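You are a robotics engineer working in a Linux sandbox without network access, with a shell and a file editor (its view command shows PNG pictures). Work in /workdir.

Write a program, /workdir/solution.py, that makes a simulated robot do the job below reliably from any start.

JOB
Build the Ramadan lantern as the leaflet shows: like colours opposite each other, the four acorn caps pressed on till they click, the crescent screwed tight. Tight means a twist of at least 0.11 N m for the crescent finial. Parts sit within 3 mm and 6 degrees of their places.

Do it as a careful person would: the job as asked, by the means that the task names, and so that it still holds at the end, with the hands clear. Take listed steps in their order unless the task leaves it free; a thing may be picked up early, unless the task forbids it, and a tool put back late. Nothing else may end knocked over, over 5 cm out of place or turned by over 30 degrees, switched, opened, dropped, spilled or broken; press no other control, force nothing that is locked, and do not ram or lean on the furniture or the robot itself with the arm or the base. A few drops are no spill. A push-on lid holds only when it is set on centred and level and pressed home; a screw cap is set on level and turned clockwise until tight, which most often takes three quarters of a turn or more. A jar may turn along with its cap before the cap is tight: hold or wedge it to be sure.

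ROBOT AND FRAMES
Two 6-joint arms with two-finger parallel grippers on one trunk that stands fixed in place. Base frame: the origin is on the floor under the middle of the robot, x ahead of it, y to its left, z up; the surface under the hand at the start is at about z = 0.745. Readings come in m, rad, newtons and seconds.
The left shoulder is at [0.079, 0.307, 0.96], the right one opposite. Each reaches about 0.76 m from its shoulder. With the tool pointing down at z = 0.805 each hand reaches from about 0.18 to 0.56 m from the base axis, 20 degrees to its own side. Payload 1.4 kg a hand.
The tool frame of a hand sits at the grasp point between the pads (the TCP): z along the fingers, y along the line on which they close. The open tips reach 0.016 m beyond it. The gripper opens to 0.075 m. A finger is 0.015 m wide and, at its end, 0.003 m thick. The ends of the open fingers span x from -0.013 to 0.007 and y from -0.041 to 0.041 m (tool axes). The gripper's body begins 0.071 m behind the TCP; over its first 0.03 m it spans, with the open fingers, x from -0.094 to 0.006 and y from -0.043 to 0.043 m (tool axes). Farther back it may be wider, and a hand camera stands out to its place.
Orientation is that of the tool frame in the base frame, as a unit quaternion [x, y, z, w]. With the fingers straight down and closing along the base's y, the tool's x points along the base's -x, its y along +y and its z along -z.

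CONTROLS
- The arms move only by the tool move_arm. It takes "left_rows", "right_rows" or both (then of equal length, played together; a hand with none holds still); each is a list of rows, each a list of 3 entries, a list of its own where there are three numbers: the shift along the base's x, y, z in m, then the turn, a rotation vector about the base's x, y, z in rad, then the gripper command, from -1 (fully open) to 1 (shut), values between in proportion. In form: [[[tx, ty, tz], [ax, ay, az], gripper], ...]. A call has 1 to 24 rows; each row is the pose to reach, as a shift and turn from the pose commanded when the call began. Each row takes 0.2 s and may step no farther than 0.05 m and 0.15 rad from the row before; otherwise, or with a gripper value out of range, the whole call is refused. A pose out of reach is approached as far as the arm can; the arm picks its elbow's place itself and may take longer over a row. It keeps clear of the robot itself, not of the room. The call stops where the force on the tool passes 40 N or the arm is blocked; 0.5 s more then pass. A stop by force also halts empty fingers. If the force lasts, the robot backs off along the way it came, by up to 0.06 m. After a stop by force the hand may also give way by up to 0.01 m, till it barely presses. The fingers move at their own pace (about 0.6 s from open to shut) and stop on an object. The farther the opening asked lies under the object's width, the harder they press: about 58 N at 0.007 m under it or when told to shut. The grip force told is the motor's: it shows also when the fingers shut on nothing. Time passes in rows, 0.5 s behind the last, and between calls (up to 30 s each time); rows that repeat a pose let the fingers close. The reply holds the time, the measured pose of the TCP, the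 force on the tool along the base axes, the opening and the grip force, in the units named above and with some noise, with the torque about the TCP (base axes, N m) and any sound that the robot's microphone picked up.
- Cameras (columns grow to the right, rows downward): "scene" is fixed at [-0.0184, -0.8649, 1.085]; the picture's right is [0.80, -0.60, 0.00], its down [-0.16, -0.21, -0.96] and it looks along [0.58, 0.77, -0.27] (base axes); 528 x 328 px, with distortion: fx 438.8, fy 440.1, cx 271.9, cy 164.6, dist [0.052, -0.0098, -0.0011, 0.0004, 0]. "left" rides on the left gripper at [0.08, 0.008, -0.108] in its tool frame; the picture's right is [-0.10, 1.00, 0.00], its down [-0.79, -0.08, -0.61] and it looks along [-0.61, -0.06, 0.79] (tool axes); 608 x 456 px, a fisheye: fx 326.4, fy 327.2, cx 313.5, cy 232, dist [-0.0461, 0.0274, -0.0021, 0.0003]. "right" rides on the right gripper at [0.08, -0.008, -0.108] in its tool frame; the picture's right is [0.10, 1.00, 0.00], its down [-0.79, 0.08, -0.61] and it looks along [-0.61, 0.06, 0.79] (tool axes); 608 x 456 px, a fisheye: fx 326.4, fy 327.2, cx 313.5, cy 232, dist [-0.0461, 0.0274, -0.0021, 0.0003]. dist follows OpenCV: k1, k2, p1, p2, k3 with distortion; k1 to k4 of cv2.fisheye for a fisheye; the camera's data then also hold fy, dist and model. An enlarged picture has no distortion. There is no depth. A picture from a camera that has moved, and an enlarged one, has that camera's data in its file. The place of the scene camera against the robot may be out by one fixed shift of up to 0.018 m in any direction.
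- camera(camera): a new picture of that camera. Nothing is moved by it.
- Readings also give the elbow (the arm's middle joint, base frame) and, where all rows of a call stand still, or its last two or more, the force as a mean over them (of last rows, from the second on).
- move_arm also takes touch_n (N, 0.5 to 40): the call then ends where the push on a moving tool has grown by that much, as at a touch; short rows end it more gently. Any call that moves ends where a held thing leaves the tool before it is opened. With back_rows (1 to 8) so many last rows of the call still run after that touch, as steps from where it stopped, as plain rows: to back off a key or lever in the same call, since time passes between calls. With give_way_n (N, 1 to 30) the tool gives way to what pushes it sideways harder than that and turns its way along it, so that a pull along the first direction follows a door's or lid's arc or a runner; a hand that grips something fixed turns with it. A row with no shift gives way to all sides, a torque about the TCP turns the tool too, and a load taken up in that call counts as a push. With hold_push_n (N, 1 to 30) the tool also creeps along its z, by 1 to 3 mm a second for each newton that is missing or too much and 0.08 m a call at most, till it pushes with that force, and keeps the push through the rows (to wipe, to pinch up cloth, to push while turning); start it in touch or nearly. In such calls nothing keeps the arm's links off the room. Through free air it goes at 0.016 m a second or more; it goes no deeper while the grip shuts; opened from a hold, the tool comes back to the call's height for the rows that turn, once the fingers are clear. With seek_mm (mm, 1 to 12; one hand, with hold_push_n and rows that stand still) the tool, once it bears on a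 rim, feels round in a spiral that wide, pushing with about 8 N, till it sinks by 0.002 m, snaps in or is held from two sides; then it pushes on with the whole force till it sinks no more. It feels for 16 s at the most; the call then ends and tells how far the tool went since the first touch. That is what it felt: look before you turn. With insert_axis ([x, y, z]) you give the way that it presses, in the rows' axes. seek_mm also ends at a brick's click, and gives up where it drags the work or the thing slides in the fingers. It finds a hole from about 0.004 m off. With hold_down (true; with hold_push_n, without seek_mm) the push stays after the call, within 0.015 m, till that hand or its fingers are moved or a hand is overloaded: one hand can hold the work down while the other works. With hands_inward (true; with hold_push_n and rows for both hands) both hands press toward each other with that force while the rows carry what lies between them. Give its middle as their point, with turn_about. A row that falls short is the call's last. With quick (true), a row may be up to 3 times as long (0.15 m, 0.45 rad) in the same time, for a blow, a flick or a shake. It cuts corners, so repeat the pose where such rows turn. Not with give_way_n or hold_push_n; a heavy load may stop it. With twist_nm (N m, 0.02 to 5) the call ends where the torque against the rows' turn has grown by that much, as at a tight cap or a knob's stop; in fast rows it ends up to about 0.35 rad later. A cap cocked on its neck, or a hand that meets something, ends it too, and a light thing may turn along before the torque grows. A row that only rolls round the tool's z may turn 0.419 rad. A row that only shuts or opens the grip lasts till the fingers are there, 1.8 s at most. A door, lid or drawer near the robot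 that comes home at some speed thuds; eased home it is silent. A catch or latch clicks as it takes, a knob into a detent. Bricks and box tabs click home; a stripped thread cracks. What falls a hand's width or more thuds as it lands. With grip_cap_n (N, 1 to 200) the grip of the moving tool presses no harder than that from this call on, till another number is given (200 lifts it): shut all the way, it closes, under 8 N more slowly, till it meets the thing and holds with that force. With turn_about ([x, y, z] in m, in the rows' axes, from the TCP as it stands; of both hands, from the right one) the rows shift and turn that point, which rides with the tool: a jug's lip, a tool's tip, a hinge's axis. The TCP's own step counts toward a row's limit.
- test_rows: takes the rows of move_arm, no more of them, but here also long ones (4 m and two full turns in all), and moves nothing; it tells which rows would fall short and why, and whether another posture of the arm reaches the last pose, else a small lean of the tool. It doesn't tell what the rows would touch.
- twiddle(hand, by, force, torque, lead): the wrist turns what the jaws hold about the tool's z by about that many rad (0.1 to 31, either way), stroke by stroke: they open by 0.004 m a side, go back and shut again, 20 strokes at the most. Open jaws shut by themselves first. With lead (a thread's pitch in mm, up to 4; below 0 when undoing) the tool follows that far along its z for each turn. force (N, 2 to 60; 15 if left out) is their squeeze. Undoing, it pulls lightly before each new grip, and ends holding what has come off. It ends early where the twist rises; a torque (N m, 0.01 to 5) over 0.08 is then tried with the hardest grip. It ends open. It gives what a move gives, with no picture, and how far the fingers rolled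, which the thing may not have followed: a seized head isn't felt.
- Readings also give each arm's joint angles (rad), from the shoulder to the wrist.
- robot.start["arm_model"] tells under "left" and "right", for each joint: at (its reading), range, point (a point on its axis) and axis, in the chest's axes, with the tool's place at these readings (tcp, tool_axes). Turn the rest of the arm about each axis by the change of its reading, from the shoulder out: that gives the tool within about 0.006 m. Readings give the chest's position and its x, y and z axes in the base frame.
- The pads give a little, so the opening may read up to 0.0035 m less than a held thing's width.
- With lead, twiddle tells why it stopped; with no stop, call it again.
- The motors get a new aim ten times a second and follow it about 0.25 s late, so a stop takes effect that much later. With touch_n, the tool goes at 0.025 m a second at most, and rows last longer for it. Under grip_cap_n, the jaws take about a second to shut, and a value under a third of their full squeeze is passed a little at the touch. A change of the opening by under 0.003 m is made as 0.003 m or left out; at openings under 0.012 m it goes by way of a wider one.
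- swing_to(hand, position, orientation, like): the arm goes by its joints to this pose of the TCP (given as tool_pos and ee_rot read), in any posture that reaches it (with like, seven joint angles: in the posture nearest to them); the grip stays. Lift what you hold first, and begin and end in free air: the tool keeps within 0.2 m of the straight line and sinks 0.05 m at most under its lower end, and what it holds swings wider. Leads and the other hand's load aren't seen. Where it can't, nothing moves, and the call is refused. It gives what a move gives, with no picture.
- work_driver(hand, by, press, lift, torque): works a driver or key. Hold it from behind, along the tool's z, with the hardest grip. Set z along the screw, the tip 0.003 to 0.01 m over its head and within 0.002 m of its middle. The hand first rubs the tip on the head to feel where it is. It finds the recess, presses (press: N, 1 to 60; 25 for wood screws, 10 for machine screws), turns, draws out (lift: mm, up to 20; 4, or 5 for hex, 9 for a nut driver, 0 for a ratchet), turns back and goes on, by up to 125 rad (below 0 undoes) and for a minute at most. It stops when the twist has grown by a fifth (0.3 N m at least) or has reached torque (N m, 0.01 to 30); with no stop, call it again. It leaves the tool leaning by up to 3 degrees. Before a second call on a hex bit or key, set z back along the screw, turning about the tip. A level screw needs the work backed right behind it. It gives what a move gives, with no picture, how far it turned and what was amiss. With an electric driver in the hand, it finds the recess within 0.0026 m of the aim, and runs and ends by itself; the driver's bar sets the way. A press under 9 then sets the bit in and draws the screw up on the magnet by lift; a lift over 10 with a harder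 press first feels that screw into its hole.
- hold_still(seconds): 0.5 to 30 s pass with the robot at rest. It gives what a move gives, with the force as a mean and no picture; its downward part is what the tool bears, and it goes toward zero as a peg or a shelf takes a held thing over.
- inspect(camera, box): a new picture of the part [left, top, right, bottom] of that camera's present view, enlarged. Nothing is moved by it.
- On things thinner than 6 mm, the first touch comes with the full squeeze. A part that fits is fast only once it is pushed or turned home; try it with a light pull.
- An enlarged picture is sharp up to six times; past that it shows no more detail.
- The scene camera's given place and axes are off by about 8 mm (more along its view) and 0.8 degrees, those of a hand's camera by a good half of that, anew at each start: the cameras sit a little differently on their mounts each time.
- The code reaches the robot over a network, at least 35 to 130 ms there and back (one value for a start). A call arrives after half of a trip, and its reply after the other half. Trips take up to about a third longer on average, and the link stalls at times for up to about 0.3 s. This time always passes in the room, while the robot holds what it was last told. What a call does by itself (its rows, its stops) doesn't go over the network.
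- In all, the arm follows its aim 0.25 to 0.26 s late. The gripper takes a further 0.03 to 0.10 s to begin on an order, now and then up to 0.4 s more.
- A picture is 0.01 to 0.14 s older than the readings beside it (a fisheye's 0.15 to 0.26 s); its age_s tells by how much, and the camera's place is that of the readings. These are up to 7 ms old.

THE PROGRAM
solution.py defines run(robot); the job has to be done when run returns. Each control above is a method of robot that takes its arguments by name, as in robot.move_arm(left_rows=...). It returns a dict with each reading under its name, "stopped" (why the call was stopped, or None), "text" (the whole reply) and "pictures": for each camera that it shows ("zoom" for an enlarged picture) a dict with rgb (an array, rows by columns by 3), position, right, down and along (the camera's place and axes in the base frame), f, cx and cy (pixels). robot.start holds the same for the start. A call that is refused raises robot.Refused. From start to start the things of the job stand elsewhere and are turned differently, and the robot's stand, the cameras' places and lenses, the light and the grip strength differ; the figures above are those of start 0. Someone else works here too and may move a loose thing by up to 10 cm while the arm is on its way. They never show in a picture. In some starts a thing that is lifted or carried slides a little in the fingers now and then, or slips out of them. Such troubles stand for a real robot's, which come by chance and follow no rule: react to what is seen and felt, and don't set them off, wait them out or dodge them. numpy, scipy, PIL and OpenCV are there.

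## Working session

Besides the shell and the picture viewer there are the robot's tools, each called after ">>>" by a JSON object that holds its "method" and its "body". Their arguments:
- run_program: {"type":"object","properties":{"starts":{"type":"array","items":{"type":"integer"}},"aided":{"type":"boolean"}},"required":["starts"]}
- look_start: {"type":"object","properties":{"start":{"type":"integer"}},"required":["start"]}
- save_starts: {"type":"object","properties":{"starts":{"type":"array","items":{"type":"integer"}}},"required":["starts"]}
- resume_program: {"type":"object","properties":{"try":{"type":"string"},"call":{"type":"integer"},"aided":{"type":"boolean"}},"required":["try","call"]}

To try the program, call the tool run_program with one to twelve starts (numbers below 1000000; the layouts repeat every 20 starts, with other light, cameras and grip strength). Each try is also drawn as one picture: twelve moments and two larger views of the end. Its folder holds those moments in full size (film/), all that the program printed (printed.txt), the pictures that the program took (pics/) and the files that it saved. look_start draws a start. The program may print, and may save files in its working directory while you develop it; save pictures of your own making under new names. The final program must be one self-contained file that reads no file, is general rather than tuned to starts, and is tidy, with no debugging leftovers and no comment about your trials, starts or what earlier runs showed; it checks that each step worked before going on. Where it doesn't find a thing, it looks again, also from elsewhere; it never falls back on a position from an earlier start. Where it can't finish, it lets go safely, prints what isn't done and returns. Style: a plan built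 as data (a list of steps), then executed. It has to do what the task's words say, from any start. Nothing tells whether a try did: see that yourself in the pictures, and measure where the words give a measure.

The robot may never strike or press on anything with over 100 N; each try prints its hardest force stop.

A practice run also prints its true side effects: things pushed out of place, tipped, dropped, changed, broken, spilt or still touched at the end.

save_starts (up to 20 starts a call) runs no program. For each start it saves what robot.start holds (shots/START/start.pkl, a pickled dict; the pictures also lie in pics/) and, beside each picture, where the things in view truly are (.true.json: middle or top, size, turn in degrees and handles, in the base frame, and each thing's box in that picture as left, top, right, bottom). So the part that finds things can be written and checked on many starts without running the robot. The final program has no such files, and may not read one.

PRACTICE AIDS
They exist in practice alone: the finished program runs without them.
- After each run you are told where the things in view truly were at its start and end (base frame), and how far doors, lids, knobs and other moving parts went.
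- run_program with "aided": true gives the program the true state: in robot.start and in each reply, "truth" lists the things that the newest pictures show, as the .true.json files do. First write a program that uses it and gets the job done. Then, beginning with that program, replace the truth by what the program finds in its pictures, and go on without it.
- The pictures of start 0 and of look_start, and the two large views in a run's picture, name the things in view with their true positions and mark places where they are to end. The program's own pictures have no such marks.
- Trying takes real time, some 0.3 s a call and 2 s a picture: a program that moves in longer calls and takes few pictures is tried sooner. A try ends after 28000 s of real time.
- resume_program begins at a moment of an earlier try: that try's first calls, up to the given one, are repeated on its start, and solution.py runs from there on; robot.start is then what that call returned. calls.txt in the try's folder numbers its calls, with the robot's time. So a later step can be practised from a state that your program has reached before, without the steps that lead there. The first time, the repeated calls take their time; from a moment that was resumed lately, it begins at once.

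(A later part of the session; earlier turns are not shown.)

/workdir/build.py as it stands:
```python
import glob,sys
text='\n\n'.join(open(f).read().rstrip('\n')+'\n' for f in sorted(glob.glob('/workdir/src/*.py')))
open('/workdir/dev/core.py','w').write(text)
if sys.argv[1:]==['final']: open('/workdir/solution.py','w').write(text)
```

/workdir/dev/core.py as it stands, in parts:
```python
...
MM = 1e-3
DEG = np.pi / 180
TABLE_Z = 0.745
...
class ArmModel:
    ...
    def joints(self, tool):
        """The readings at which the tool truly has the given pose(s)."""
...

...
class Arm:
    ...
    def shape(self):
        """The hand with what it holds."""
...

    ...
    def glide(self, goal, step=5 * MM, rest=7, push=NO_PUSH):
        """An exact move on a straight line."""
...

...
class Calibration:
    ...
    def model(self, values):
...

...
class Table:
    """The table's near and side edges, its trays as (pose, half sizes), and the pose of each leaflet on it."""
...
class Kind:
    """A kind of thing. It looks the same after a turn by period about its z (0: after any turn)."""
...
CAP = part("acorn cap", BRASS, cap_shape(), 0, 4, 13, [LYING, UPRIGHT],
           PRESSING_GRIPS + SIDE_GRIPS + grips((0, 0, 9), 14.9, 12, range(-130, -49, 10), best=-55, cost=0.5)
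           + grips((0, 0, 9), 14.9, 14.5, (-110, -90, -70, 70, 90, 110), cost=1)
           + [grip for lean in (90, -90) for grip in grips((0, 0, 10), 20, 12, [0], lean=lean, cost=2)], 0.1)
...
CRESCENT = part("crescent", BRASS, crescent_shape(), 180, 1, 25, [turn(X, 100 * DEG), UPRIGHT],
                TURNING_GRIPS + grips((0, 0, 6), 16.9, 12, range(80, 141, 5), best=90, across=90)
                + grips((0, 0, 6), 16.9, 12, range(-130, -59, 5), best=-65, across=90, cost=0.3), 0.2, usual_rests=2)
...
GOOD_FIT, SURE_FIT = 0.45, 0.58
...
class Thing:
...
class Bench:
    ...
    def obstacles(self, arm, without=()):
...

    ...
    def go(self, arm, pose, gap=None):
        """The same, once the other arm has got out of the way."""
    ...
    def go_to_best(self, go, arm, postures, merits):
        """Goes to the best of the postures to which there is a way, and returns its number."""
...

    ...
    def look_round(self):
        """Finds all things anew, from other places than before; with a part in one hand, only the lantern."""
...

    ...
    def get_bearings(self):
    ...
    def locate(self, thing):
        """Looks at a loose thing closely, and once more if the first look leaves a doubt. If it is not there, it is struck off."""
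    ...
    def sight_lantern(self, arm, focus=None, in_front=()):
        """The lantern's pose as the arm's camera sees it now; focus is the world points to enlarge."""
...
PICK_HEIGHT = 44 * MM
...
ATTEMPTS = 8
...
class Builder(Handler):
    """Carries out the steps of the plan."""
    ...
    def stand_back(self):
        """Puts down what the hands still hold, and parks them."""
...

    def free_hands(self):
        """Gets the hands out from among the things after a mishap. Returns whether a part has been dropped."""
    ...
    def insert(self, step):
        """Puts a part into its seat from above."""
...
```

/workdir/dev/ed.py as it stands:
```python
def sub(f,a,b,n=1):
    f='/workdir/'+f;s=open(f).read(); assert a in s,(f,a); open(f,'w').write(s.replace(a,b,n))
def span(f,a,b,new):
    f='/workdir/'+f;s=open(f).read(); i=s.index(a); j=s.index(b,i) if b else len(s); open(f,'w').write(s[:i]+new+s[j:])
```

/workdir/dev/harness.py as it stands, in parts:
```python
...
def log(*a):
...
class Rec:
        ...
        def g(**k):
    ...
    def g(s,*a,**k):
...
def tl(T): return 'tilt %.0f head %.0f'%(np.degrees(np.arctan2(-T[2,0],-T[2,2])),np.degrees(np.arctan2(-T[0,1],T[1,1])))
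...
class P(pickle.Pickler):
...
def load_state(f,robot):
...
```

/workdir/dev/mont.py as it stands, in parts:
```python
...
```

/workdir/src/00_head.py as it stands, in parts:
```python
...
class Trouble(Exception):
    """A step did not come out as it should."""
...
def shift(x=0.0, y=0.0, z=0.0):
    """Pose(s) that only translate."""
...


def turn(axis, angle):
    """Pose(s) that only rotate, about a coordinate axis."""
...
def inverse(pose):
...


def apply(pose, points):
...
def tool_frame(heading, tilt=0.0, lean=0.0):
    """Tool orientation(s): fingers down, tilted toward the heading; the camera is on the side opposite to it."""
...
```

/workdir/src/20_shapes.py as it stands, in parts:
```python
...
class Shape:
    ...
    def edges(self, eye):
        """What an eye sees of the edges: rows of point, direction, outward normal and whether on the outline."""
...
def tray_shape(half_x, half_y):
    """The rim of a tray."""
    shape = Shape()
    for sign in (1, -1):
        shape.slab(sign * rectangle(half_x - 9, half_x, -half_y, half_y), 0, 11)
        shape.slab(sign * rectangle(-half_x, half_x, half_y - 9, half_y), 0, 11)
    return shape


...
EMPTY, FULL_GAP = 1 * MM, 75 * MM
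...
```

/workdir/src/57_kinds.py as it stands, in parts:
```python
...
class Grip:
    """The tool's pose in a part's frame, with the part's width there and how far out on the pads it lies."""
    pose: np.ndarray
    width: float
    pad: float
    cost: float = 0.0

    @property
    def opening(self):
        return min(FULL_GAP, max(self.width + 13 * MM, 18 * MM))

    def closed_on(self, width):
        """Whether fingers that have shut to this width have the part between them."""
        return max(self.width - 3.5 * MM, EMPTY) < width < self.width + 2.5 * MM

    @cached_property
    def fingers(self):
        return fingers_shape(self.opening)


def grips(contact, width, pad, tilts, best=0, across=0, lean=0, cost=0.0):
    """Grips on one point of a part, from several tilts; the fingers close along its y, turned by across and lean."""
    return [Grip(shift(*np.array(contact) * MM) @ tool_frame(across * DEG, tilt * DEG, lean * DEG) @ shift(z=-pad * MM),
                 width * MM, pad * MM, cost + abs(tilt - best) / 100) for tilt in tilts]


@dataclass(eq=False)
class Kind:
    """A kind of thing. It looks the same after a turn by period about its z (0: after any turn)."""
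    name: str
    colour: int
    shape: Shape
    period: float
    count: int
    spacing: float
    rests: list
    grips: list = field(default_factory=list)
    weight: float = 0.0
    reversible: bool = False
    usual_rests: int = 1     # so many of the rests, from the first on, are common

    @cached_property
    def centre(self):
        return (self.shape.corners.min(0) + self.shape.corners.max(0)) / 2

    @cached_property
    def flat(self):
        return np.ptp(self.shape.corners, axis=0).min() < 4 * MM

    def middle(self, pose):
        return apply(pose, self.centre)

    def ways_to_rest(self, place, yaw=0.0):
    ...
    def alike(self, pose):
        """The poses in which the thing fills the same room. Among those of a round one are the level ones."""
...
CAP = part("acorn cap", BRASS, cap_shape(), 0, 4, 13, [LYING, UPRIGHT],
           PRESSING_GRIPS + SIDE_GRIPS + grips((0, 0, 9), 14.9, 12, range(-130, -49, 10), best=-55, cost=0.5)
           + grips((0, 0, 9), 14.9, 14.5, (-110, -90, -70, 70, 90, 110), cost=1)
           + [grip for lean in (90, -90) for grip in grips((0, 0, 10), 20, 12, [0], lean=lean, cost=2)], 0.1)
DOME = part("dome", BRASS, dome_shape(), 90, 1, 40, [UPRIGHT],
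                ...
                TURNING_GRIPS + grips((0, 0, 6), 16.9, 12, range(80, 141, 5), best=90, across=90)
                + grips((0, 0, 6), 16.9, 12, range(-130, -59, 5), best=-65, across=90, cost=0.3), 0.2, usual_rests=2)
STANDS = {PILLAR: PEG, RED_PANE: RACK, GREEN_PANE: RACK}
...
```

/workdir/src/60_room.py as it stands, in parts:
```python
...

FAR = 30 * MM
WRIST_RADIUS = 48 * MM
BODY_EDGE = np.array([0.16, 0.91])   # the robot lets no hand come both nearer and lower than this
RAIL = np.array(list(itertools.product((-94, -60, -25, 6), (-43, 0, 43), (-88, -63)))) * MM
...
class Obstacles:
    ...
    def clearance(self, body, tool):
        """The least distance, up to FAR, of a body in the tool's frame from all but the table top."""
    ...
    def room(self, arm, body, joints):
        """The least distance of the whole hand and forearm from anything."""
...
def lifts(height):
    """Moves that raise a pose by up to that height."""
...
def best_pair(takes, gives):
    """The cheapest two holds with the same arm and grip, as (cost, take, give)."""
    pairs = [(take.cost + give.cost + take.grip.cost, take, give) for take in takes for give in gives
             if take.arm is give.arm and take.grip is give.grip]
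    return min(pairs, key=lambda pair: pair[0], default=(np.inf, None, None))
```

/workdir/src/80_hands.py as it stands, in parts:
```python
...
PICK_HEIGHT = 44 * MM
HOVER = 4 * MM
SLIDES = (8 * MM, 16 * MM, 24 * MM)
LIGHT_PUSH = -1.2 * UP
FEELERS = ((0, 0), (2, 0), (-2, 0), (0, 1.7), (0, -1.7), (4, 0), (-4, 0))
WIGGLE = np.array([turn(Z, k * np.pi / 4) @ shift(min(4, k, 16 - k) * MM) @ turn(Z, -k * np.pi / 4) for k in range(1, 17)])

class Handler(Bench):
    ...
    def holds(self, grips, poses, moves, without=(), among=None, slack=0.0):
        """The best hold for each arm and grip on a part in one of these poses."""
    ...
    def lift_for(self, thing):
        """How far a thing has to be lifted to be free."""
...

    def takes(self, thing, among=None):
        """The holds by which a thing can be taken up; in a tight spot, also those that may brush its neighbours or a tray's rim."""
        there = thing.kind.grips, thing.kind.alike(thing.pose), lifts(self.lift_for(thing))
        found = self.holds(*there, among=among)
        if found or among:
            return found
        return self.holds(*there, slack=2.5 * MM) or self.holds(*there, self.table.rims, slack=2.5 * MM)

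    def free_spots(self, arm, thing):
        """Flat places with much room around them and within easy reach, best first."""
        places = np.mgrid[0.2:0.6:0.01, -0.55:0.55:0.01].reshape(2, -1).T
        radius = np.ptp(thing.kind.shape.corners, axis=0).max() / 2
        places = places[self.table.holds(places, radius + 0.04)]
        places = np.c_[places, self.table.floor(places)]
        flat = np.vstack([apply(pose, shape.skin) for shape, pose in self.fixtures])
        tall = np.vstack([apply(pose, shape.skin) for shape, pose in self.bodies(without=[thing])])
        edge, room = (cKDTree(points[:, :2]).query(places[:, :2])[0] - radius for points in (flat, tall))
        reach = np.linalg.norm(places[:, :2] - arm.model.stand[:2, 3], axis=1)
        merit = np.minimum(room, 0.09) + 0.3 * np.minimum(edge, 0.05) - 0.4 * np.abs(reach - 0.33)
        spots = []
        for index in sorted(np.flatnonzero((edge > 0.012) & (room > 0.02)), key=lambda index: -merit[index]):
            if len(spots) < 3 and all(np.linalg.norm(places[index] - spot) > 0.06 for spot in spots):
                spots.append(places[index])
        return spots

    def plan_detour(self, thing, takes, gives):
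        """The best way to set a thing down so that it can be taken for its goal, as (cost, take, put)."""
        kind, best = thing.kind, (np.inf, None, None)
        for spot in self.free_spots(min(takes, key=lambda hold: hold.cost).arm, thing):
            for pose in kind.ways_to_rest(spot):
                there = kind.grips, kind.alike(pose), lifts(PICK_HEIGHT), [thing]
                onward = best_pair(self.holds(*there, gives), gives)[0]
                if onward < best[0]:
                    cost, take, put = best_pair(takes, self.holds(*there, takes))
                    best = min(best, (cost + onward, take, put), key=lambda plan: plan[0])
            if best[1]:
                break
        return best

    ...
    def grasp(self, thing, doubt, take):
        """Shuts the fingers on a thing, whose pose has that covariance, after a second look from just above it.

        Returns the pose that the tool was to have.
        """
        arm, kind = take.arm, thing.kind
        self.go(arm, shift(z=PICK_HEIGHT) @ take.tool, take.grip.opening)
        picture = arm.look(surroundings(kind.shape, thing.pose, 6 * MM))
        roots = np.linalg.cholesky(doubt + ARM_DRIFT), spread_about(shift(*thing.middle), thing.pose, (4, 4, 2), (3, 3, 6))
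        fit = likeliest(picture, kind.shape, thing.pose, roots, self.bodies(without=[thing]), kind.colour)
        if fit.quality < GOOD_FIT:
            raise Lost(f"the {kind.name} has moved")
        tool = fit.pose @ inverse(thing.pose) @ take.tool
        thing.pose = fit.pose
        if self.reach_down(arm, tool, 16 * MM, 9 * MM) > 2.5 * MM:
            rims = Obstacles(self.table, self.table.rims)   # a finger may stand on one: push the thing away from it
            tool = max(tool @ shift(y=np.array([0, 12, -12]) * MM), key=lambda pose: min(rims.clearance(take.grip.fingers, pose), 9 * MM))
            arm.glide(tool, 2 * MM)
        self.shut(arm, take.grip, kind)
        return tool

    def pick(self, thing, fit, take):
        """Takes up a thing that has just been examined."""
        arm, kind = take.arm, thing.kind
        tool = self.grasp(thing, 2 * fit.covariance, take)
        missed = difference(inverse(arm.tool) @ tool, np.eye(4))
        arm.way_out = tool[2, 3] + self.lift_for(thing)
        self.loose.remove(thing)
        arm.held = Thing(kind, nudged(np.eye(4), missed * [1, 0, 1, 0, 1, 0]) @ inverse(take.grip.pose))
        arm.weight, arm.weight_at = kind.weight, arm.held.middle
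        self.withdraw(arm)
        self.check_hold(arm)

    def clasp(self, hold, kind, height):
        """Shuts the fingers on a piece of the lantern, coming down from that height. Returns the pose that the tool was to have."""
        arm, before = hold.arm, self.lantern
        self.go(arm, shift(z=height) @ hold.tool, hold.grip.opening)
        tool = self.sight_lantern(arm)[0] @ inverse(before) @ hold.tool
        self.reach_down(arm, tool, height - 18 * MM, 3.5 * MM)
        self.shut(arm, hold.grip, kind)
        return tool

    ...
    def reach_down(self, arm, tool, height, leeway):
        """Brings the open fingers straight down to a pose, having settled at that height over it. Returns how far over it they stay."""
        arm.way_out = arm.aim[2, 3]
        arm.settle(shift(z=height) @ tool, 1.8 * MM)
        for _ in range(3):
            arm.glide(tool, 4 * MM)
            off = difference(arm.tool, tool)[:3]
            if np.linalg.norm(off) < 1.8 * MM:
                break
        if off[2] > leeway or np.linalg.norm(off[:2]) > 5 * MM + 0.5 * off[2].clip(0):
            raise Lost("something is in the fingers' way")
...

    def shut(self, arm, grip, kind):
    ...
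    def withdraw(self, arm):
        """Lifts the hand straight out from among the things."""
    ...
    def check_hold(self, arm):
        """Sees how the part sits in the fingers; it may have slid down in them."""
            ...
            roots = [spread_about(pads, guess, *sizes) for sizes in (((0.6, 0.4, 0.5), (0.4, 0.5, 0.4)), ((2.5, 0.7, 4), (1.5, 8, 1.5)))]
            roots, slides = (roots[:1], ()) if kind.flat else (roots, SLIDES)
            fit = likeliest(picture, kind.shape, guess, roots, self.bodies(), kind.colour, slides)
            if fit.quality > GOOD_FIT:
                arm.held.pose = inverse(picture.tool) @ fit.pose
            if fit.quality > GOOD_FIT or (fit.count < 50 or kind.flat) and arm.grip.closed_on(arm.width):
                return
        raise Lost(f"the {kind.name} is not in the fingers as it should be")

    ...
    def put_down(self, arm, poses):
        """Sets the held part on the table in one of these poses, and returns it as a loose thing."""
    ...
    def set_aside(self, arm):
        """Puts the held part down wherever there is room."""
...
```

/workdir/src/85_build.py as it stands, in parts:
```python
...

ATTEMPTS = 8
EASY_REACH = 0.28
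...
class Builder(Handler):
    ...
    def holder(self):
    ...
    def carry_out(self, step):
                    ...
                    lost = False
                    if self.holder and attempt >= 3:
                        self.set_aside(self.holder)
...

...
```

```bash
cd /workdir && for r in 23 25 31 33 34 35 36 37 38 39 40; do echo -n "$r: "; awk '/> clasp crescent/{a=substr($5,1,1);t=$7;getline;q=$5;n=$6; printf "%s%s/%s/%s ",a,t,substr(q,3),substr(n,2)}' runs/031_start$r/log.txt | cut -c1-420; echo; done; rm -f /tmp/m.png; python3 dev/mont.py 4 0.45 runs/031_start31/fits/{242,249,279}.jpg runs/031_start37/fits/226.jpg
```

```text
23: l30/.58/437 r30/.59/425 l30/.64/391 r40/.62/298 l30/.63/417 r30/.62/451 l30/.64/420 r30/.61/440 l30/.64/412 r30/.61/449 l30/.66/373 r30/.61/448 l30/.65/386 r30/.64/447 l30/.64/385 r40/.66/292 l30/.62/417 r30/.56/465 l20/.58/525 r30/.59/462 l30/.53/388 r30/.55/422 l30/.61/355 r30/.56/448 l30/.60/379 

25: l50/.66/278 r40/.60/392 l50/.54/125 r30/.58/539 l40/.56/341 r30/.63/577 l40/.60/330 r40/.57/400 l50/.57/163 r40/.61/368 l50/.51/140 r30/.56/543 l40/.57/320 r30/.62/598 l40/.55/332 r40/.59/387 l30/.63/508 r40/.57/411 l50/.59/154 r40/.58/386 l50/.56/139 r30/.55/591 l40/.66/291 r30/.54/558 l40/.55/321 

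31: l30/.64/445 r70/.33/86 r70/.56/90 l40/.64/285 r60/.55/139 l30/.65/460 r70/.39/97 r60/.53/141 l20/.73/662 r50/.62/155 l30/.67/501 r50/.59/210 l30/.64/489 r60/.58/158 l40/.63/290 r60/.50/137 l30/.63/483 r50/.58/155 l30/.64/483 r60/.61/113 l30/.65/498 r40/.64/381 l30/.60/498 r60/.60/155 l30/.69/456 r70/.43/78 r70/.57/64 l20/.68/711 l30/.57/389 

33: l30/.62/440 r70/.71/88 l40/.58/327 r70/.54/70 l30/.61/486 r60/.57/185 l30/.62/474 r60/.64/188 l30/.59/456 r50/.61/261 l30/.59/444 r70/.58/66 l30/.58/517 r60/.56/185 l30/.59/478 r60/.58/189 l30/.57/463 r50/.62/235 l40/.55/300 r70/.57/68 l30/.57/509 r70/.56/51 l30/.55/453 r60/.55/193 l30/.56/441 

34: l40/.57/360 r50/.61/231 l30/.66/528 r40/.65/329 l30/.64/516 r40/.64/307 l30/.63/491 r60/.62/233 l40/.66/334 r50/.59/242 l30/.67/527 r40/.59/350 l30/.65/486 r40/.60/326 l40/.60/331 r60/.58/99 l30/.68/536 r50/.56/225 l30/.65/514 r40/.58/337 l30/.61/482 r40/.59/335 l30/.66/470 r60/.62/223 l30/.61/449 

35: l40/.59/341 r40/.64/382 l30/.58/608 r30/.66/505 l30/.59/634 r30/.67/492 l40/.59/354 r30/.67/565 l40/.60/363 r40/.61/331 l40/.62/358 r40/.66/393 l30/.58/599 r30/.66/498 l30/.57/587 r30/.62/479 l30/.58/630 r30/.59/486 l40/.57/390 r40/.61/399 l30/.57/598 r30/.63/527 l30/.60/706 r30/.62/487 l30/.53/445 

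36: l30/.62/440 r50/.64/264 l30/.63/457 r50/.64/280 l40/.66/291 r40/.59/365 l40/.67/301 r40/.59/358 l30/.62/465 r30/.58/454 l30/.64/468 r50/.70/275 l30/.61/470 r50/.64/272 l40/.68/286 r40/.55/355 l40/.63/293 r40/.59/341 l30/.63/468 r30/.57/441 l30/.61/448 r50/.62/261 l40/.59/285 r40/.54/340 l40/.61/293 

37: l30/.57/485 r40/.55/335 l30/.59/472 r40/.58/344 l30/.63/452 r60/.58/171 l30/.55/453 r50/.42/267 r50/.58/254 l20/.60/691 r40/.58/391 l40/.65/306 r60/.54/195 l40/.63/303 r50/.60/265 l30/.64/474 r50/.61/261 l20/.65/744 r50/.57/251 l20/.63/715 r60/.52/170 l40/.64/300 r30/.59/422 l30/.61/432 r50/.61/248 l40/.62/271 l20/.59/659 

38: l50/.69/290 r40/.65/404 l40/.63/307 r40/.64/434 l40/.61/311 r30/.65/687 l40/.61/303 r30/.65/681 l30/.59/476 r30/.66/621 l50/.55/217 r30/.62/641 l40/.55/345 r30/.64/688 l40/.62/320 r30/.65/659 l40/.60/255 r30/.64/661 l40/.60/294 r30/.66/696 l30/.57/465 r30/.64/637 l50/.53/223 r30/.63/732 r30/.58/459 

39: l30/.56/386 r40/.55/303 l30/.55/418 r60/.55/149 l30/.60/458 r60/.62/153 l30/.63/436 r50/.56/258 l30/.63/439 r40/.61/304 l30/.62/429 r40/.58/312 l30/.62/418 r60/.55/141 l30/.62/446 r50/.53/256 l30/.59/435 r40/.53/295 l30/.59/423 r40/.52/322 l30/.58/407 r60/.49/130 l30/.58/454 r50/.54/240 l30/.56/372 

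40: l30/.64/443 r30/.62/472 l30/.62/498 r40/.59/338 l30/.59/541 r40/.63/326 l50/.62/160 r30/.62/499 l40/.54/327 r30/.65/463 l40/.55/309 r30/.61/470 l30/.55/484 r40/.58/347 l30/.58/534 r30/.61/420 l50/.55/147 r30/.64/504 l40/.53/317 r30/.60/484 l40/.52/336 r30/.59/459 l30/.56/477 r40/.58/348 l50/.57/222 
```

View /tmp/m.png

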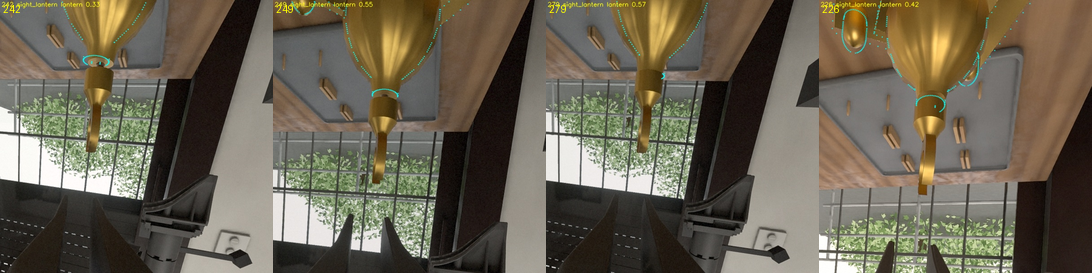

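```bash
cd /workdir && export OMP_NUM_THREADS=1 OPENBLAS_NUM_THREADS=1 && cat > /tmp/e.py <<'E'
from ed import *
sub('src/20_shapes.py','half_x - 9, half_x','half_x - 7, half_x');sub('src/20_shapes.py','half_y - 9, half_y','half_y - 7, half_y')
K='src/57_kinds.py'
sub(K,'''    cost: float = 0.0

    @property
    def opening''','''    cost: float = 0.0
    rough: bool = False      # the part may swivel in it, so it only serves to move the part to a better place

    @property
    def opening''')
sub(K,'''        return max(self.width - 3.5 * MM, EMPTY) < width < self.width + 2.5 * MM''',
'''        least = self.width / 3 if self.rough else self.width - 3.5 * MM
        return max(least, EMPTY) < width < self.width + (8 if self.rough else 2.5) * MM''')
sub(K,'''    usual_rests: int = 1     # so many of the rests, from the first on, are common
''','''    usual_rests: int = 1     # so many of the rests, from the first on, are common
    knob: tuple = ()         # a point of a small lying part at which it can be grabbed from any side
''')
sub(K,'''    def middle(self, pose):
        return apply(pose, self.centre)
''','''    @cached_property
    def rough_grips(self):
        """Grips on the knob from all sides, also with the fingers set off a little for a part that lies against something."""
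        found, rest = [], self.rests[0]
        for heading, setback in itertools.product(range(0, 360, 15), (0, 3)) if self.knob else ():
            frame = inverse(rest) @ shift(*apply(rest, np.array(self.knob) * MM)) @ turn(Z, heading * DEG) @ shift(setback * MM)
            points = apply(inverse(frame), self.shape.skin)
            across = points[np.abs(points[:, X]) < 7 * MM, Y]
            for tilt in (-20, 0, 20, 40):
                pad = (11 + abs(tilt) / 16) * MM
                pose = frame @ shift(y=(across.min() + across.max()) / 2) @ tool_frame(0, tilt * DEG) @ shift(z=-pad)
                found.append(Grip(pose, np.ptp(across), pad, 0.6 + setback / 10, rough=True))
        return found

    def middle(self, pose):
        return apply(pose, self.centre)
''')
sub(K,'''best=-55, cost=0.5)
           + grips((0, 0, 9), 14.9, 14.5, (-110, -90, -70, 70, 90, 110), cost=1)
           + [grip for lean in (90, -90) for grip in grips((0, 0, 10), 20, 12, [0], lean=lean, cost=2)], 0.1)''','''best=-55, cost=0.5)
           + grips((0, 0, 9), 14.9, 14.5, (-110, -90, -70, 70, 90, 110), cost=1), 0.1, knob=(0, 0, 9))''')
sub(K,'0.2, usual_rests=2)','0.2, usual_rests=2, knob=(0, 0, 6))')
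sub(K,'''def grips(contact, width, pad, tilts, best=0, across=0, lean=0, cost=0.0):
    """Grips on one point of a part, from several tilts; the fingers close along its y, turned by across and lean."""
    return [Grip(shift(*np.array(contact) * MM) @ tool_frame(across * DEG, tilt * DEG, lean * DEG) @ shift(z=-pad * MM),''','''def grips(contact, width, pad, tilts, best=0, across=0, cost=0.0):
    """Grips on one point of a part, from several tilts; the fingers close along its y, turned by across."""
    return [Grip(shift(*np.array(contact) * MM) @ tool_frame(across * DEG, tilt * DEG) @ shift(z=-pad * MM),''')
H='src/80_hands.py'
span(H,'    def takes(self','    def free_spots','''    def takes(self, thing, among=None):
        """The holds by which a thing can be taken up.

        In an awkward place these may be rough ones; in a tight one, such as brush its neighbours or a tray's rim.
        """
        kind = thing.kind
        there = kind.alike(thing.pose), lifts(self.lift_for(thing))
        if among:
            return self.holds(kind.grips, *there, among=among)
        for without, slack in (((), 0.0), ((), 2.5 * MM), (self.table.rims, 2.5 * MM)):
            found = self.holds(kind.grips, *there, without, slack=slack)
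            least = min((hold.cost for hold in found), default=np.inf)
            if least > AWKWARD and abs(thing.pose[2, 2]) < 0.5:
                rough = self.holds(kind.rough_grips, *there, without, slack=slack)
                found = [hold for hold in rough if hold.cost + hold.grip.cost < least] or found
            if found:
                return found
        return []

''')
sub(H,'HOVER = 4 * MM\n','HOVER = 4 * MM\nAWKWARD = 1.5            # the cost of a hold beyond which a rough one may be better\n')
sub(H,'WIGGLE = ','SIDESTEPS = shift(*np.array([[0, 4, -4, 0, 0], [0, 0, 0, 12, -12]]) * MM)\nWIGGLE = ')
span(H,'        if self.reach_down(arm, tool, 16 * MM, 9 * MM)','        self.shut(arm, take.grip, kind)','''        if self.reach_down(arm, tool, 16 * MM, 12 * MM) > 2.5 * MM:
            tool = self.sidestep(arm, tool, take.grip.fingers, self.obstacles(arm, [thing]))
''')
sub(H,'''    def pick(self, thing, fit, take):''','''    def sidestep(self, arm, tool, fingers, obstacles):
        """Gets a finger off an edge on which it may stand, pushing the part along if need be. Returns the tool's new pose."""
        level = tool @ turn(Y, np.arctan2(-tool[2, 0], -tool[2, 2]))
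        poses = level @ SIDESTEPS @ inverse(level) @ tool
        tool = max(poses[arm.model.room(poses) > 0], key=lambda pose: min(obstacles.clearance(fingers, pose), 3 * MM), default=tool)
        arm.glide(tool, 2 * MM)
        return tool

    def pick(self, thing, fit, take):''')
sub(H,'''        self.go(arm, shift(z=height) @ hold.tool, hold.grip.opening)
        tool = self.sight_lantern(arm)[0] @ inverse(before) @ hold.tool
''','''        hover = shift(z=height) @ hold.tool
        aloof = shift(*-0.1 * hover[:2, 2]) @ hover   # a much tilted hand sees too little of the lantern from close by
        keep_back = hover[2, 2] > -0.7 and self.obstacles(arm).room(arm, arm.shape, arm.model.joints(aloof)) > 0.01 < arm.model.room(aloof)
        self.go(arm, aloof if keep_back else hover, hold.grip.opening)
        tool = self.sight_lantern(arm)[0] @ inverse(before) @ hold.tool
        if keep_back:
            arm.glide(hover, 20 * MM, 0)
''')
sub(H,'''            roots, slides = (roots[:1], ()) if kind.flat else (roots, SLIDES)
''','''            unclear = kind.flat or len(picture.edges(kind.shape, guess)[0]) < 70   # seen edge on or end on, a slide does not show
            roots, slides = (roots[:1], ()) if unclear else (roots, SLIDES)
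''')
sub(H,'''            if fit.quality > GOOD_FIT or (fit.count < 50 or kind.flat) and arm.grip.closed_on(arm.width):
                return
        raise Lost''','''            if fit.quality > GOOD_FIT or unclear and arm.grip.closed_on(arm.width):
                return
        raise Lost''')
sub(H,'''        self.withdraw(arm)
        self.check_hold(arm)
''','''        self.withdraw(arm)
        if not take.grip.rough:
            self.check_hold(arm)
''')
span(H,'        for _ in range(3):\n            fit = self.locate(thing)',None,'''        for _ in range(4):
            fit = self.locate(thing)
            takes = self.takes(thing)
            if not takes:
                raise Trouble(f"the {kind.name} cannot be got at")
            cost, take, _ = best_pair(takes, gives)
            detour_cost, detour, put = self.plan_detour(thing, takes, gives) if cost > 4 and not takes[0].grip.rough else NO_PAIR
            if cost < detour_cost + 0.5:
                return self.pick(thing, fit, take)
            take = detour or min(takes, key=lambda hold: hold.cost + hold.grip.cost)
            self.pick(thing, fit, take)
            thing = self.put_down(take.arm, kind.alike(put.pose)) if put else self.set_aside(take.arm)
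        raise Trouble(f"the {kind.name} cannot be turned the right way")
''')
sub(H,'kind, best = thing.kind, (np.inf, None, None)','kind, best = thing.kind, NO_PAIR')
sub('src/60_room.py','default=(np.inf, None, None))','default=NO_PAIR)')
sub('src/60_room.py','FAR = 30 * MM\n','FAR = 30 * MM\nNO_PAIR = (np.inf, None, None)\n')
sub('src/85_build.py','ATTEMPTS = 8','ATTEMPTS = 10')
sub('src/85_build.py','if self.holder and attempt >= 3:','if self.holder and (attempt >= 3 or self.holder.grip.rough):')
E
PYTHONPATH=dev python3 /tmp/e.py && python3 build.py && cat dev/dry.py | head -80 && cat dev/dry2.py
```

```text
"""dry.py RUN... : runs the plan from state01 on an ideal robot with ideal sight (planning logic only)"""
import sys; sys.path.insert(0,'/workdir/dev')
import harness
from harness import *
import core,os
os.makedirs('/tmp/dry',exist_ok=True);os.chdir('/tmp/dry')
B=[None];TW=[0]
def play(s,commands,**o):
    before=s.joints;b=B[0];s.command=commands[-1];s.joints=s.goal.copy();s.heard+=' snap' if s.push[2]<-9 else '';NOW[0]+=.2*len(commands)+.6
    if s.push[2]<-.5 and s.push[2]>-3: s.joints=s.model.joints(shift(z=-.0015)@s.aim)
    if sys._getframe(4).f_code.co_name=='start_thread' and not s.push[2] and s.aim[2,3]>s.model.tool(before)[2,3]+.003: s.joints=before
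    s.width=s.gap if s.gap>0 else s.held_width
    if o.get('twist_nm'):
        TW[0]+=len(commands)*.035
        if TW[0]>8: s.joints=s.goal=before;return 'twist'
Arm.play=play
Arm.take_command=lambda s:None
def look(s,points=None): return Picture(s.lens,s.model,s.joints,s.command-s.joints,s.width)
Arm.look=look
rng=np.random.default_rng(0)
def fit(picture,shape,guess,root,others=(),colour=None,tries=3):
    who=sys._getframe(1).f_code.co_name;q=.8
    if who=='fit_resting': guess=sys._getframe(3).f_locals['pose']
    return Fit(guess,q,spread(.3,.3,.2,.2)**2,100)
core.fit_shape=fit;core.likeliest=harness._lk;Bench.examine=harness._ex
_shut=Handler.shut
def shut(s,arm,grip,kind): arm.held_width=grip.width;_shut(s,arm,grip,kind)
Handler.shut=shut
V=len(sys.argv)==2
def lg(*a):
    if V and str(a[0]).startswith(' >'): print(*a)
harness.log=lg
for run in sys.argv[1:]:
    b=load_state(f'/workdir/runs/{run}/state01.pkl',None);B[0]=b;[a.__dict__.update(held=None,grip=None,way_out=None) for a in b.arms];out=[];t00=time.time();NOW[0]=0
    for i,step in list(enumerate(PLAN))[1:]:
        t0=time.time()
        try: step.action(b,step)
        except Trouble as e:
            out.append(f'{i}:{e}');pass
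            for a in b.arms: a.held=a.way_out=None
            if step.seat is not None and step.action.__name__!='press':
                b.built.append(Thing(step.kind,step.seat))
                for t in b.loose:
                    if t.kind is step.kind: b.loose.remove(t);break
        if V: print(i,step.text,'%.1fs'%(time.time()-t0),'%.0f'%NOW[0])
    print(run,b.lantern[:2,3],'cpu %.0f sim %.0f'%(time.time()-t00,NOW[0]),out,flush=True)
import sys,re
src=open('/workdir/dev/dry.py').read()
src=src.replace("state01.pkl","state%02d.pkl'%FIRST+'").replace("[1:]:\n        t0","[FIRST:LAST]:\n        t0").replace("for run in sys.argv[1:]:","for run in RUNS:").replace("V=len(sys.argv)==2","V=True")
FIRST,LAST=int(sys.argv[2]),int(sys.argv[3]);RUNS=[sys.argv[1]]
src=src.replace("b=load_state(f'/workdir/runs/{run}/state%02d.pkl'%FIRST+'',None);","b=load_state(f'/workdir/runs/{run}/state%02d.pkl'%FIRST,None);b.random=np.random.default_rng(int(sys.argv[4]) if len(sys.argv)>4 else 0);")
exec(src)
```

```bash
cd /workdir && export OMP_NUM_THREADS=1 OPENBLAS_NUM_THREADS=1 && cat > /tmp/e.py <<'E'
from ed import *
H='src/80_hands.py'
span(H,'        aloof = shift(*-0.1','        self.reach_down(arm, tool, height - 18','''        backs = np.array([0.1, 0] if hover[2, 2] > -0.7 else [0])   # from close by, a much tilted hand sees too little
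        arm.gap = hold.grip.opening
        self.go_to_best(self.go, arm, arm.model.joints(shift(*np.outer(-hover[:2, 2], backs)) @ hover), backs)
        tool = self.sight_lantern(arm)[0] @ inverse(before) @ hold.tool
''')
E
PYTHONPATH=dev python3 /tmp/e.py && python3 build.py && cat > /tmp/d.py <<'E'
import sys; sys.path.insert(0,'/workdir/dev')
from harness import *
for k in (CAP,CRESCENT): print(k.name,[round(g.width*1e3,1) for g in k.rough_grips[::8]])
b=load_state('/workdir/runs/031_start30/state16.pkl',None)
b.loose=[];b.built=[];b.fixtures=[];b.table=Table(.2,-.8,.8);b.lantern=shift(.35,.5,TABLE_Z)
arm=b.arms[0]
def tk(kind,pose):
    t=Thing(kind,pose);b.loose=[t];H=b.takes(t)
    if not H: return '  -- '
    h=min(H,key=lambda h:h.cost+h.grip.cost);return '%4.1f%s'%(h.cost,'r' if h.grip.rough else ' ')
t0=time.time()
for kind in (CAP,CRESCENT):
    print(kind.name)
    for d in (.54,.58,.61,.64,.66):
        place=np.r_[arm.model.stand[:2,3]+[d,0],TABLE_Z]
        print('  %.2f'%d,' '.join(tk(kind,shift(*place)@turn(Z,y*DEG)@kind.rests[0]) for y in range(0,360,30)))
print(time.time()-t0)
# against a rim, outside far side / inside far side / inside near side / corner
b.table=Table(.2,-.8,.8,[(shift(.45,-.25,TABLE_Z),np.array([.145,.155]))]);b.fixtures=b.table.rims
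for kind in (CAP,CRESCENT):
  for name,wall,sgn,z in (('out far',.595,1,0),('in far',.588,-1,.005),('in near',.312,1,.005),('out near',.305,-1,0)):
    row=[]
    for y in range(0,360,30):
        p=turn(Z,y*DEG)@kind.rests[0];c=apply(p,kind.shape.corners)[:,0]
        x=wall-(c.min()-.0005 if sgn>0 else c.max()+.0005)
        row.append(tk(kind,shift(x,-.28,TABLE_Z+z)@p))
    print('%-9s'%name,' '.join(row))
E
python3 /tmp/d.py
```

```text
acorn cap [np.float64(19.4), np.float64(20.6), np.float64(21.0), np.float64(20.4), np.float64(18.9), np.float64(16.9), np.float64(14.8), np.float64(16.9), np.float64(18.9), np.float64(20.4), np.float64(21.0), np.float64(20.6), np.float64(19.5), np.float64(20.6), np.float64(21.0), np.float64(20.4), np.float64(18.9), np.float64(16.9), np.float64(14.8), np.float64(16.9), np.float64(18.9), np.float64(20.4), np.float64(21.0), np.float64(20.6)]
crescent [np.float64(28.5), np.float64(47.5), np.float64(45.3), np.float64(38.1), np.float64(19.8), np.float64(19.0), np.float64(16.9), np.float64(19.0), np.float64(19.8), np.float64(37.7), np.float64(45.2), np.float64(47.5), np.float64(28.5), np.float64(47.5), np.float64(45.3), np.float64(38.1), np.float64(19.8), np.float64(19.0), np.float64(16.9), np.float64(19.0), np.float64(19.8), np.float64(37.7), np.float64(45.2), np.float64(47.5)]
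acorn cap
  0.54  1.5   1.3   0.7   0.8   0.8   1.0   0.7r  1.0   0.7   0.8   0.8   1.1 
  0.58  0.8r  1.3   1.2   1.2   1.0   1.4   1.0r  1.1   0.9   1.0   1.1   1.4 
  0.61  0.8r  0.9r  1.4   1.2   1.2   0.8r  0.8r  1.1r  1.4   1.3   1.2   1.0r
  0.64  1.2r  1.4r  1.1r  1.6   1.1r  1.2r  1.1r  1.1r  1.1r  1.3   1.1r  1.2r
  0.66   --    --    --    --    --    --    --    --    --    --    --    -- 
crescent
  0.54  0.8r  1.1   0.7   0.6   0.9   0.9   0.8r  1.1   0.7   0.6   0.7   0.9 
  0.58  1.0r  1.4   0.7   0.8   0.8   1.6   0.8r  0.8r  1.0   0.7   1.1   0.9r
  0.61  0.9r  0.9r  0.9   1.0   1.0   0.8r  0.9r  0.8r  1.5   0.9   1.5   0.9r
  0.64  1.2r  1.1r  1.6   1.1   1.6   1.0r  1.1r  1.4r  1.7r   --   1.8r  1.3r
  0.66   --   1.3r  1.5r  1.2   1.8r  1.7r   --    --    --    --    --    -- 
9.785873651504517
out far    1.0r  1.4r  1.2r  1.9   0.9r  1.0r  1.2r  1.0r  1.1r  1.3   0.8r  1.2r
in far     1.0r  1.8   1.0r  0.8   0.9r  1.0r  1.0r  0.8r  1.1r  1.3   1.0r  0.8r
in near    1.6   0.9r  0.7r  1.0   0.7r  0.8r  1.6   0.6r  0.8r  0.8   0.9r  0.9r
out near   2.0r  2.5r  0.9r  2.2   1.3r  2.7r  1.9r  1.9r  2.2r  2.3   2.5r  1.8r
out far    1.2r  0.9r  1.7r  1.6   1.3r  1.0r  1.2r  1.5   0.9   0.8   0.9   1.3 
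in far     1.0r  0.9   0.7   0.5   0.7   0.8   0.8r  0.9r  1.2r  0.9   1.0r  0.9r
in near    0.8r  1.0r  0.9r  1.2   0.9r  0.9r  0.8r  0.9   0.7   0.7   0.6   0.7 
out near   1.4r  0.8   0.7   1.0   0.8   0.9   1.5r  1.3   1.2   1.2   1.1   1.2 
```

```bash
cd /workdir && cat > dev/exp_rough.py <<'E'
from harness import *
def run(robot):
    robot=Rec(robot);b=Builder(robot);b.get_bearings();P(open('state01.pkl','wb')).dump(b)
    def move(thing,want):
        try:
            fit=b.locate(thing);kind=thing.kind
            if want is None: takes=b.takes(thing)
            else:
                G=[g for i,g in enumerate(kind.rough_grips) if (i//8)%12 in (want,(12-want)%12)]
                takes=b.holds(G,kind.alike(thing.pose),lifts(PICK_HEIGHT))
            if not takes: print(kind.name,want,'no take');return thing
            take=min(takes,key=lambda h:h.cost+h.grip.cost+(.3*b.random.random() if want is not None else 0))
            b.pick(thing,fit,take);w=take.arm.width
            thing=b.set_aside(take.arm);was=thing.pose.copy();b.locate(thing)
            d=thing.middle-kind.middle(was);ax=np.degrees(np.arccos(np.clip(was[:3,2]@thing.pose[:3,2],-1,1)))
            print(kind.name[-8:],want,'rough' if take.grip.rough else 'true',tl(take.tool),'w %.1f/%.1f'%(w*1e3,take.grip.width*1e3),'moved %.0f mm %.0f deg'%(np.linalg.norm(d[:2])*1e3,ax))
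            return thing
        except Trouble as e:
            print(thing.kind.name,want,'TROUBLE',e);log('TROUBLE',e);b.free_hands()
            if b.holder: return b.set_aside(b.holder)
            b.look_round()
            return min([t for t in b.loose if t.kind is thing.kind],key=lambda t:np.linalg.norm(t.middle-thing.middle))
    cap=max([t for t in b.loose if t.kind is CAP],key=lambda t:t.middle[0])
    for want in (None,0,1,2,3,4,5): cap=move(cap,want)
    c=[t for t in b.loose if t.kind is CRESCENT][0]
    for want in (4,5,0,3,2): c=move(c,want)
    b.stand_back()
E
cat > solution.py <<'E'
import sys; sys.path.insert(0,'/workdir/dev')
from exp_rough import run
E
```

```text
(no output)
```

>>> {"method": "run_program", "body": {"starts": [30,37,40]}}

```text
start 30: the program ran to its end; ended at 599 s after 294 calls; force stops 0; side effects: none; picture: runs/032_start30/film.png
truly, at the start (base frame, m): brass lantern base middle [0.526, 0.111, 0.805], turned -75.0 degrees; grooved pillar middle [0.394, 0.273, 0.797], turned -93.0 degrees; grooved pillar middle [0.458, 0.269, 0.797], turned -93.0 degrees; grooved pillar middle [0.522, 0.265, 0.797], turned -93.0 degrees; grooved pillar middle [0.585, 0.262, 0.797], turned -93.0 degrees; red glass pane middle [0.441, 0.47, 0.794], turned -93.0 degrees; green glass pane middle [0.435, 0.365, 0.794], turned -93.0 degrees; green glass pane middle [0.561, 0.464, 0.794], turned -93.0 degrees; red glass pane middle [0.555, 0.359, 0.794], turned -93.0 degrees; candle holder middle [0.383, -0.125, 0.759], turned -174.0 degrees; battery candle middle [0.378, -0.269, 0.781], turned 49.0 degrees; lantern top plate middle [0.533, -0.169, 0.758], turned -92.0 degrees; lantern dome middle [0.577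, -0.285, 0.786], turned -115.0 degrees; acorn cap middle [0.433, -0.34, 0.757], turned 146.0 degrees; acorn cap middle [0.488, -0.34, 0.757], turned -95.0 degrees; acorn cap middle [0.665, -0.2, 0.752], turned 31.0 degrees
truly, at the end (base frame, m): brass lantern base middle [0.526, 0.111, 0.805], turned -75.0 degrees; grooved pillar middle [0.394, 0.273, 0.797], turned -93.0 degrees; grooved pillar middle [0.458, 0.269, 0.797], turned -93.0 degrees; grooved pillar middle [0.522, 0.265, 0.797], turned -93.0 degrees; grooved pillar middle [0.585, 0.262, 0.797], turned -93.0 degrees; red glass pane middle [0.441, 0.47, 0.794], turned -93.0 degrees; green glass pane middle [0.435, 0.365, 0.794], turned -93.0 degrees; green glass pane middle [0.561, 0.464, 0.794], turned -93.0 degrees; red glass pane middle [0.555, 0.359, 0.794], turned -93.0 degrees; candle holder middle [0.383, -0.125, 0.759], turned -174.0 degrees; battery candle middle [0.378, -0.269, 0.781], turned 49.0 degrees; lantern top plate middle [0.533, -0.169, 0.758], turned -92.0 degrees; lantern dome middle [0.577, -0.285, 0.786], turned -115.0 degrees; acorn cap middle [0.433, -0.34, 0.757], turned 146.0 degrees; acorn cap middle [0.488, -0.34, 0.757], turned -95.0 degrees; acorn cap middle [0.323, 0.138, 0.754], turned 22.0 degrees
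acorn cap None TROUBLE the right arm was stopped: stopped in row 2 (right hand): the held thing left the tool; the commanded pose is now the measured one
corn cap 0 rough tilt 10 head 41 w 18.4/19.4 moved 2 mm 19 deg
acorn cap 1 TROUBLE the acorn cap has moved
corn cap 2 rough tilt -1 head 135 w 20.1/21.0 moved 1 mm 1 deg
corn cap 3 rough tilt -1 head -13 w 18.7/20.4 moved 1 mm 7 deg
corn cap 4 rough tilt 1 head -37 w 13.3/18.9 moved 5 mm 28 deg
corn cap 5 rough tilt -0 head 137 w 13.6/16.9 moved 2 mm 16 deg
crescent 4 no take
crescent 5 no take
crescent 0 no take
crescent 3 no take
crescent 2 no take

start 37: the program ran to its end; ended at 819 s after 369 calls; force stops 0; side effects: none; picture: runs/032_start37/film.png
truly, at the start (base frame, m): brass lantern base middle [0.473, 0.092, 0.805], turned -73.0 degrees; grooved pillar middle [0.349, 0.257, 0.797], turned -90.0 degrees; grooved pillar middle [0.413, 0.257, 0.797], turned -90.0 degrees; grooved pillar middle [0.477, 0.257, 0.797], turned -90.0 degrees; grooved pillar middle [0.541, 0.257, 0.797], turned -90.0 degrees; red glass pane middle [0.385, 0.457, 0.794], turned -90.0 degrees; green glass pane middle [0.385, 0.352, 0.794], turned -90.0 degrees; green glass pane middle [0.505, 0.457, 0.794], turned -90.0 degrees; red glass pane middle [0.505, 0.352, 0.794], turned -90.0 degrees; candle holder middle [0.33, -0.256, 0.759], turned 99.0 degrees; battery candle middle [0.611, -0.272, 0.776], turned 72.0 degrees; lantern top plate middle [0.475, -0.154, 0.758], turned -92.0 degrees; lantern dome middle [0.484, -0.256, 0.786], turned -5.0 degrees; acorn cap middle [0.599, -0.318, 0.752], turned 13.0 degrees; acorn cap middle [0.416, -0.335, 0.757], turned -59.0 degrees; acorn cap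 middle [0.391, -0.234, 0.757], turned -172.0 degrees
truly, at the end (base frame, m): brass lantern base middle [0.473, 0.092, 0.805], turned -73.0 degrees; grooved pillar middle [0.349, 0.257, 0.797], turned -90.0 degrees; grooved pillar middle [0.413, 0.257, 0.797], turned -90.0 degrees; grooved pillar middle [0.477, 0.257, 0.797], turned -90.0 degrees; grooved pillar middle [0.541, 0.257, 0.797], turned -90.0 degrees; red glass pane middle [0.385, 0.457, 0.794], turned -90.0 degrees; green glass pane middle [0.385, 0.352, 0.794], turned -90.0 degrees; green glass pane middle [0.505, 0.457, 0.794], turned -90.0 degrees; red glass pane middle [0.505, 0.352, 0.794], turned -90.0 degrees; candle holder middle [0.33, -0.256, 0.759], turned 99.0 degrees; battery candle middle [0.611, -0.272, 0.776], turned 72.0 degrees; lantern top plate middle [0.475, -0.154, 0.758], turned -92.0 degrees; lantern dome middle [0.484, -0.256, 0.786], turned -5.0 degrees; acorn cap middle [0.304, 0.089, 0.752], turned 159.0 degrees; acorn cap middle [0.418, -0.334, 0.757], turned 29.0 degrees; acorn cap middle [0.391, -0.232, 0.757], turned 101.0 degrees
corn cap None rough tilt 25 head 7 w 18.1/19.4 moved 4 mm 1 deg
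corn cap 0 rough tilt 10 head 91 w 18.1/19.5 moved 2 mm 1 deg
corn cap 1 rough tilt 0 head -104 w 19.2/20.6 moved 2 mm 1 deg
corn cap 2 rough tilt -21 head 59 w 20.0/21.0 moved 3 mm 2 deg
corn cap 3 rough tilt 0 head -45 w 18.9/20.4 moved 3 mm 4 deg
corn cap 4 rough tilt -19 head -94 w 13.3/18.9 moved 3 mm 28 deg
corn cap 5 rough tilt 1 head -133 w 13.3/16.9 moved 4 mm 18 deg
crescent 4 rough tilt 40 head 63 w 18.5/19.8 moved 4 mm 0 deg
crescent 5 rough tilt 20 head -15 w 15.9/19.0 moved 5 mm 15 deg
crescent 0 rough tilt -20 head -15 w 43.7/45.8 moved 1 mm 1 deg
crescent 3 rough tilt 20 head -76 w 18.1/37.7 moved 8 mm 14 deg
crescent 2 TROUBLE the crescent is not where it was

start 40: the program ran to its end; ended at 870 s after 393 calls; force stops 0; side effects: none; picture: runs/032_start40/film.png
truly, at the start (base frame, m): brass lantern base middle [0.446, -0.078, 0.805], turned -113.0 degrees; grooved pillar middle [0.349, 0.107, 0.797], turned -90.0 degrees; grooved pillar middle [0.413, 0.107, 0.797], turned -90.0 degrees; grooved pillar middle [0.477, 0.107, 0.797], turned -90.0 degrees; grooved pillar middle [0.541, 0.107, 0.797], turned -90.0 degrees; red glass pane middle [0.385, 0.307, 0.794], turned -90.0 degrees; green glass pane middle [0.385, 0.202, 0.794], turned -90.0 degrees; green glass pane middle [0.505, 0.307, 0.794], turned -90.0 degrees; red glass pane middle [0.505, 0.202, 0.794], turned -90.0 degrees; candle holder middle [0.436, -0.394, 0.759], turned 167.0 degrees; battery candle middle [0.374, -0.35, 0.781], turned 69.0 degrees; lantern top plate middle [0.487, -0.303, 0.758], turned -90.0 degrees; lantern dome middle [0.541, -0.486, 0.786], turned -128.0 degrees; acorn cap middle [0.313, -0.367, 0.757], turned 33.0 degrees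; acorn cap middle [0.354, -0.397, 0.757], turned 136.0 degrees; acorn cap middle [0.611, -0.35, 0.752], turned 13.0 degrees
truly, at the end (base frame, m): brass lantern base middle [0.446, -0.078, 0.805], turned -113.0 degrees; grooved pillar middle [0.349, 0.107, 0.797], turned -90.0 degrees; grooved pillar middle [0.413, 0.107, 0.797], turned -90.0 degrees; grooved pillar middle [0.477, 0.107, 0.797], turned -90.0 degrees; grooved pillar middle [0.541, 0.107, 0.797], turned -90.0 degrees; red glass pane middle [0.385, 0.307, 0.794], turned -90.0 degrees; green glass pane middle [0.385, 0.202, 0.794], turned -90.0 degrees; green glass pane middle [0.505, 0.307, 0.794], turned -90.0 degrees; red glass pane middle [0.505, 0.202, 0.794], turned -90.0 degrees; candle holder middle [0.437, -0.395, 0.759], turned 167.0 degrees; battery candle middle [0.374, -0.35, 0.781], turned 69.0 degrees; lantern top plate middle [0.487, -0.303, 0.758], turned -90.0 degrees; lantern dome middle [0.541, -0.486, 0.786], turned -127.0 degrees; acorn cap middle [0.313, -0.368, 0.757], turned 33.0 degrees; acorn cap middle [0.355, -0.398, 0.757], turned 136.0 degrees; acorn cap middle [0.256, 0.036, 0.752], turned 17.0 degrees
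corn cap None true tilt -0 head 89 w 13.2/14.9 moved 2 mm 1 deg
corn cap 0 rough tilt -10 head -0 w 18.2/19.5 moved 1 mm 1 deg
corn cap 1 rough tilt 20 head 76 w 19.1/20.6 moved 1 mm 3 deg
acorn cap 2 TROUBLE the right arm was stopped: stopped in row 8 (right hand): the held thing left the tool; the commanded pose is now the measured one
corn cap 3 rough tilt -3 head 97 w 18.5/20.4 moved 3 mm 6 deg
corn cap 4 rough tilt 21 head -85 w 13.2/18.9 moved 3 mm 30 deg
corn cap 5 rough tilt 21 head -104 w 13.2/16.9 moved 3 mm 13 deg
crescent 4 rough tilt 20 head 9 w 15.2/31.1 moved 6 mm 27 deg
crescent 5 rough tilt 21 head -42 w 15.8/19.0 moved 6 mm 13 deg
crescent 0 TROUBLE the fingers missed the crescent
crescent 3 rough tilt 1 head -83 w 18.2/38.1 moved 4 mm 16 deg
crescent 2 rough tilt -1 head 44 w 18.5/45.3 moved 11 mm 23 deg
```

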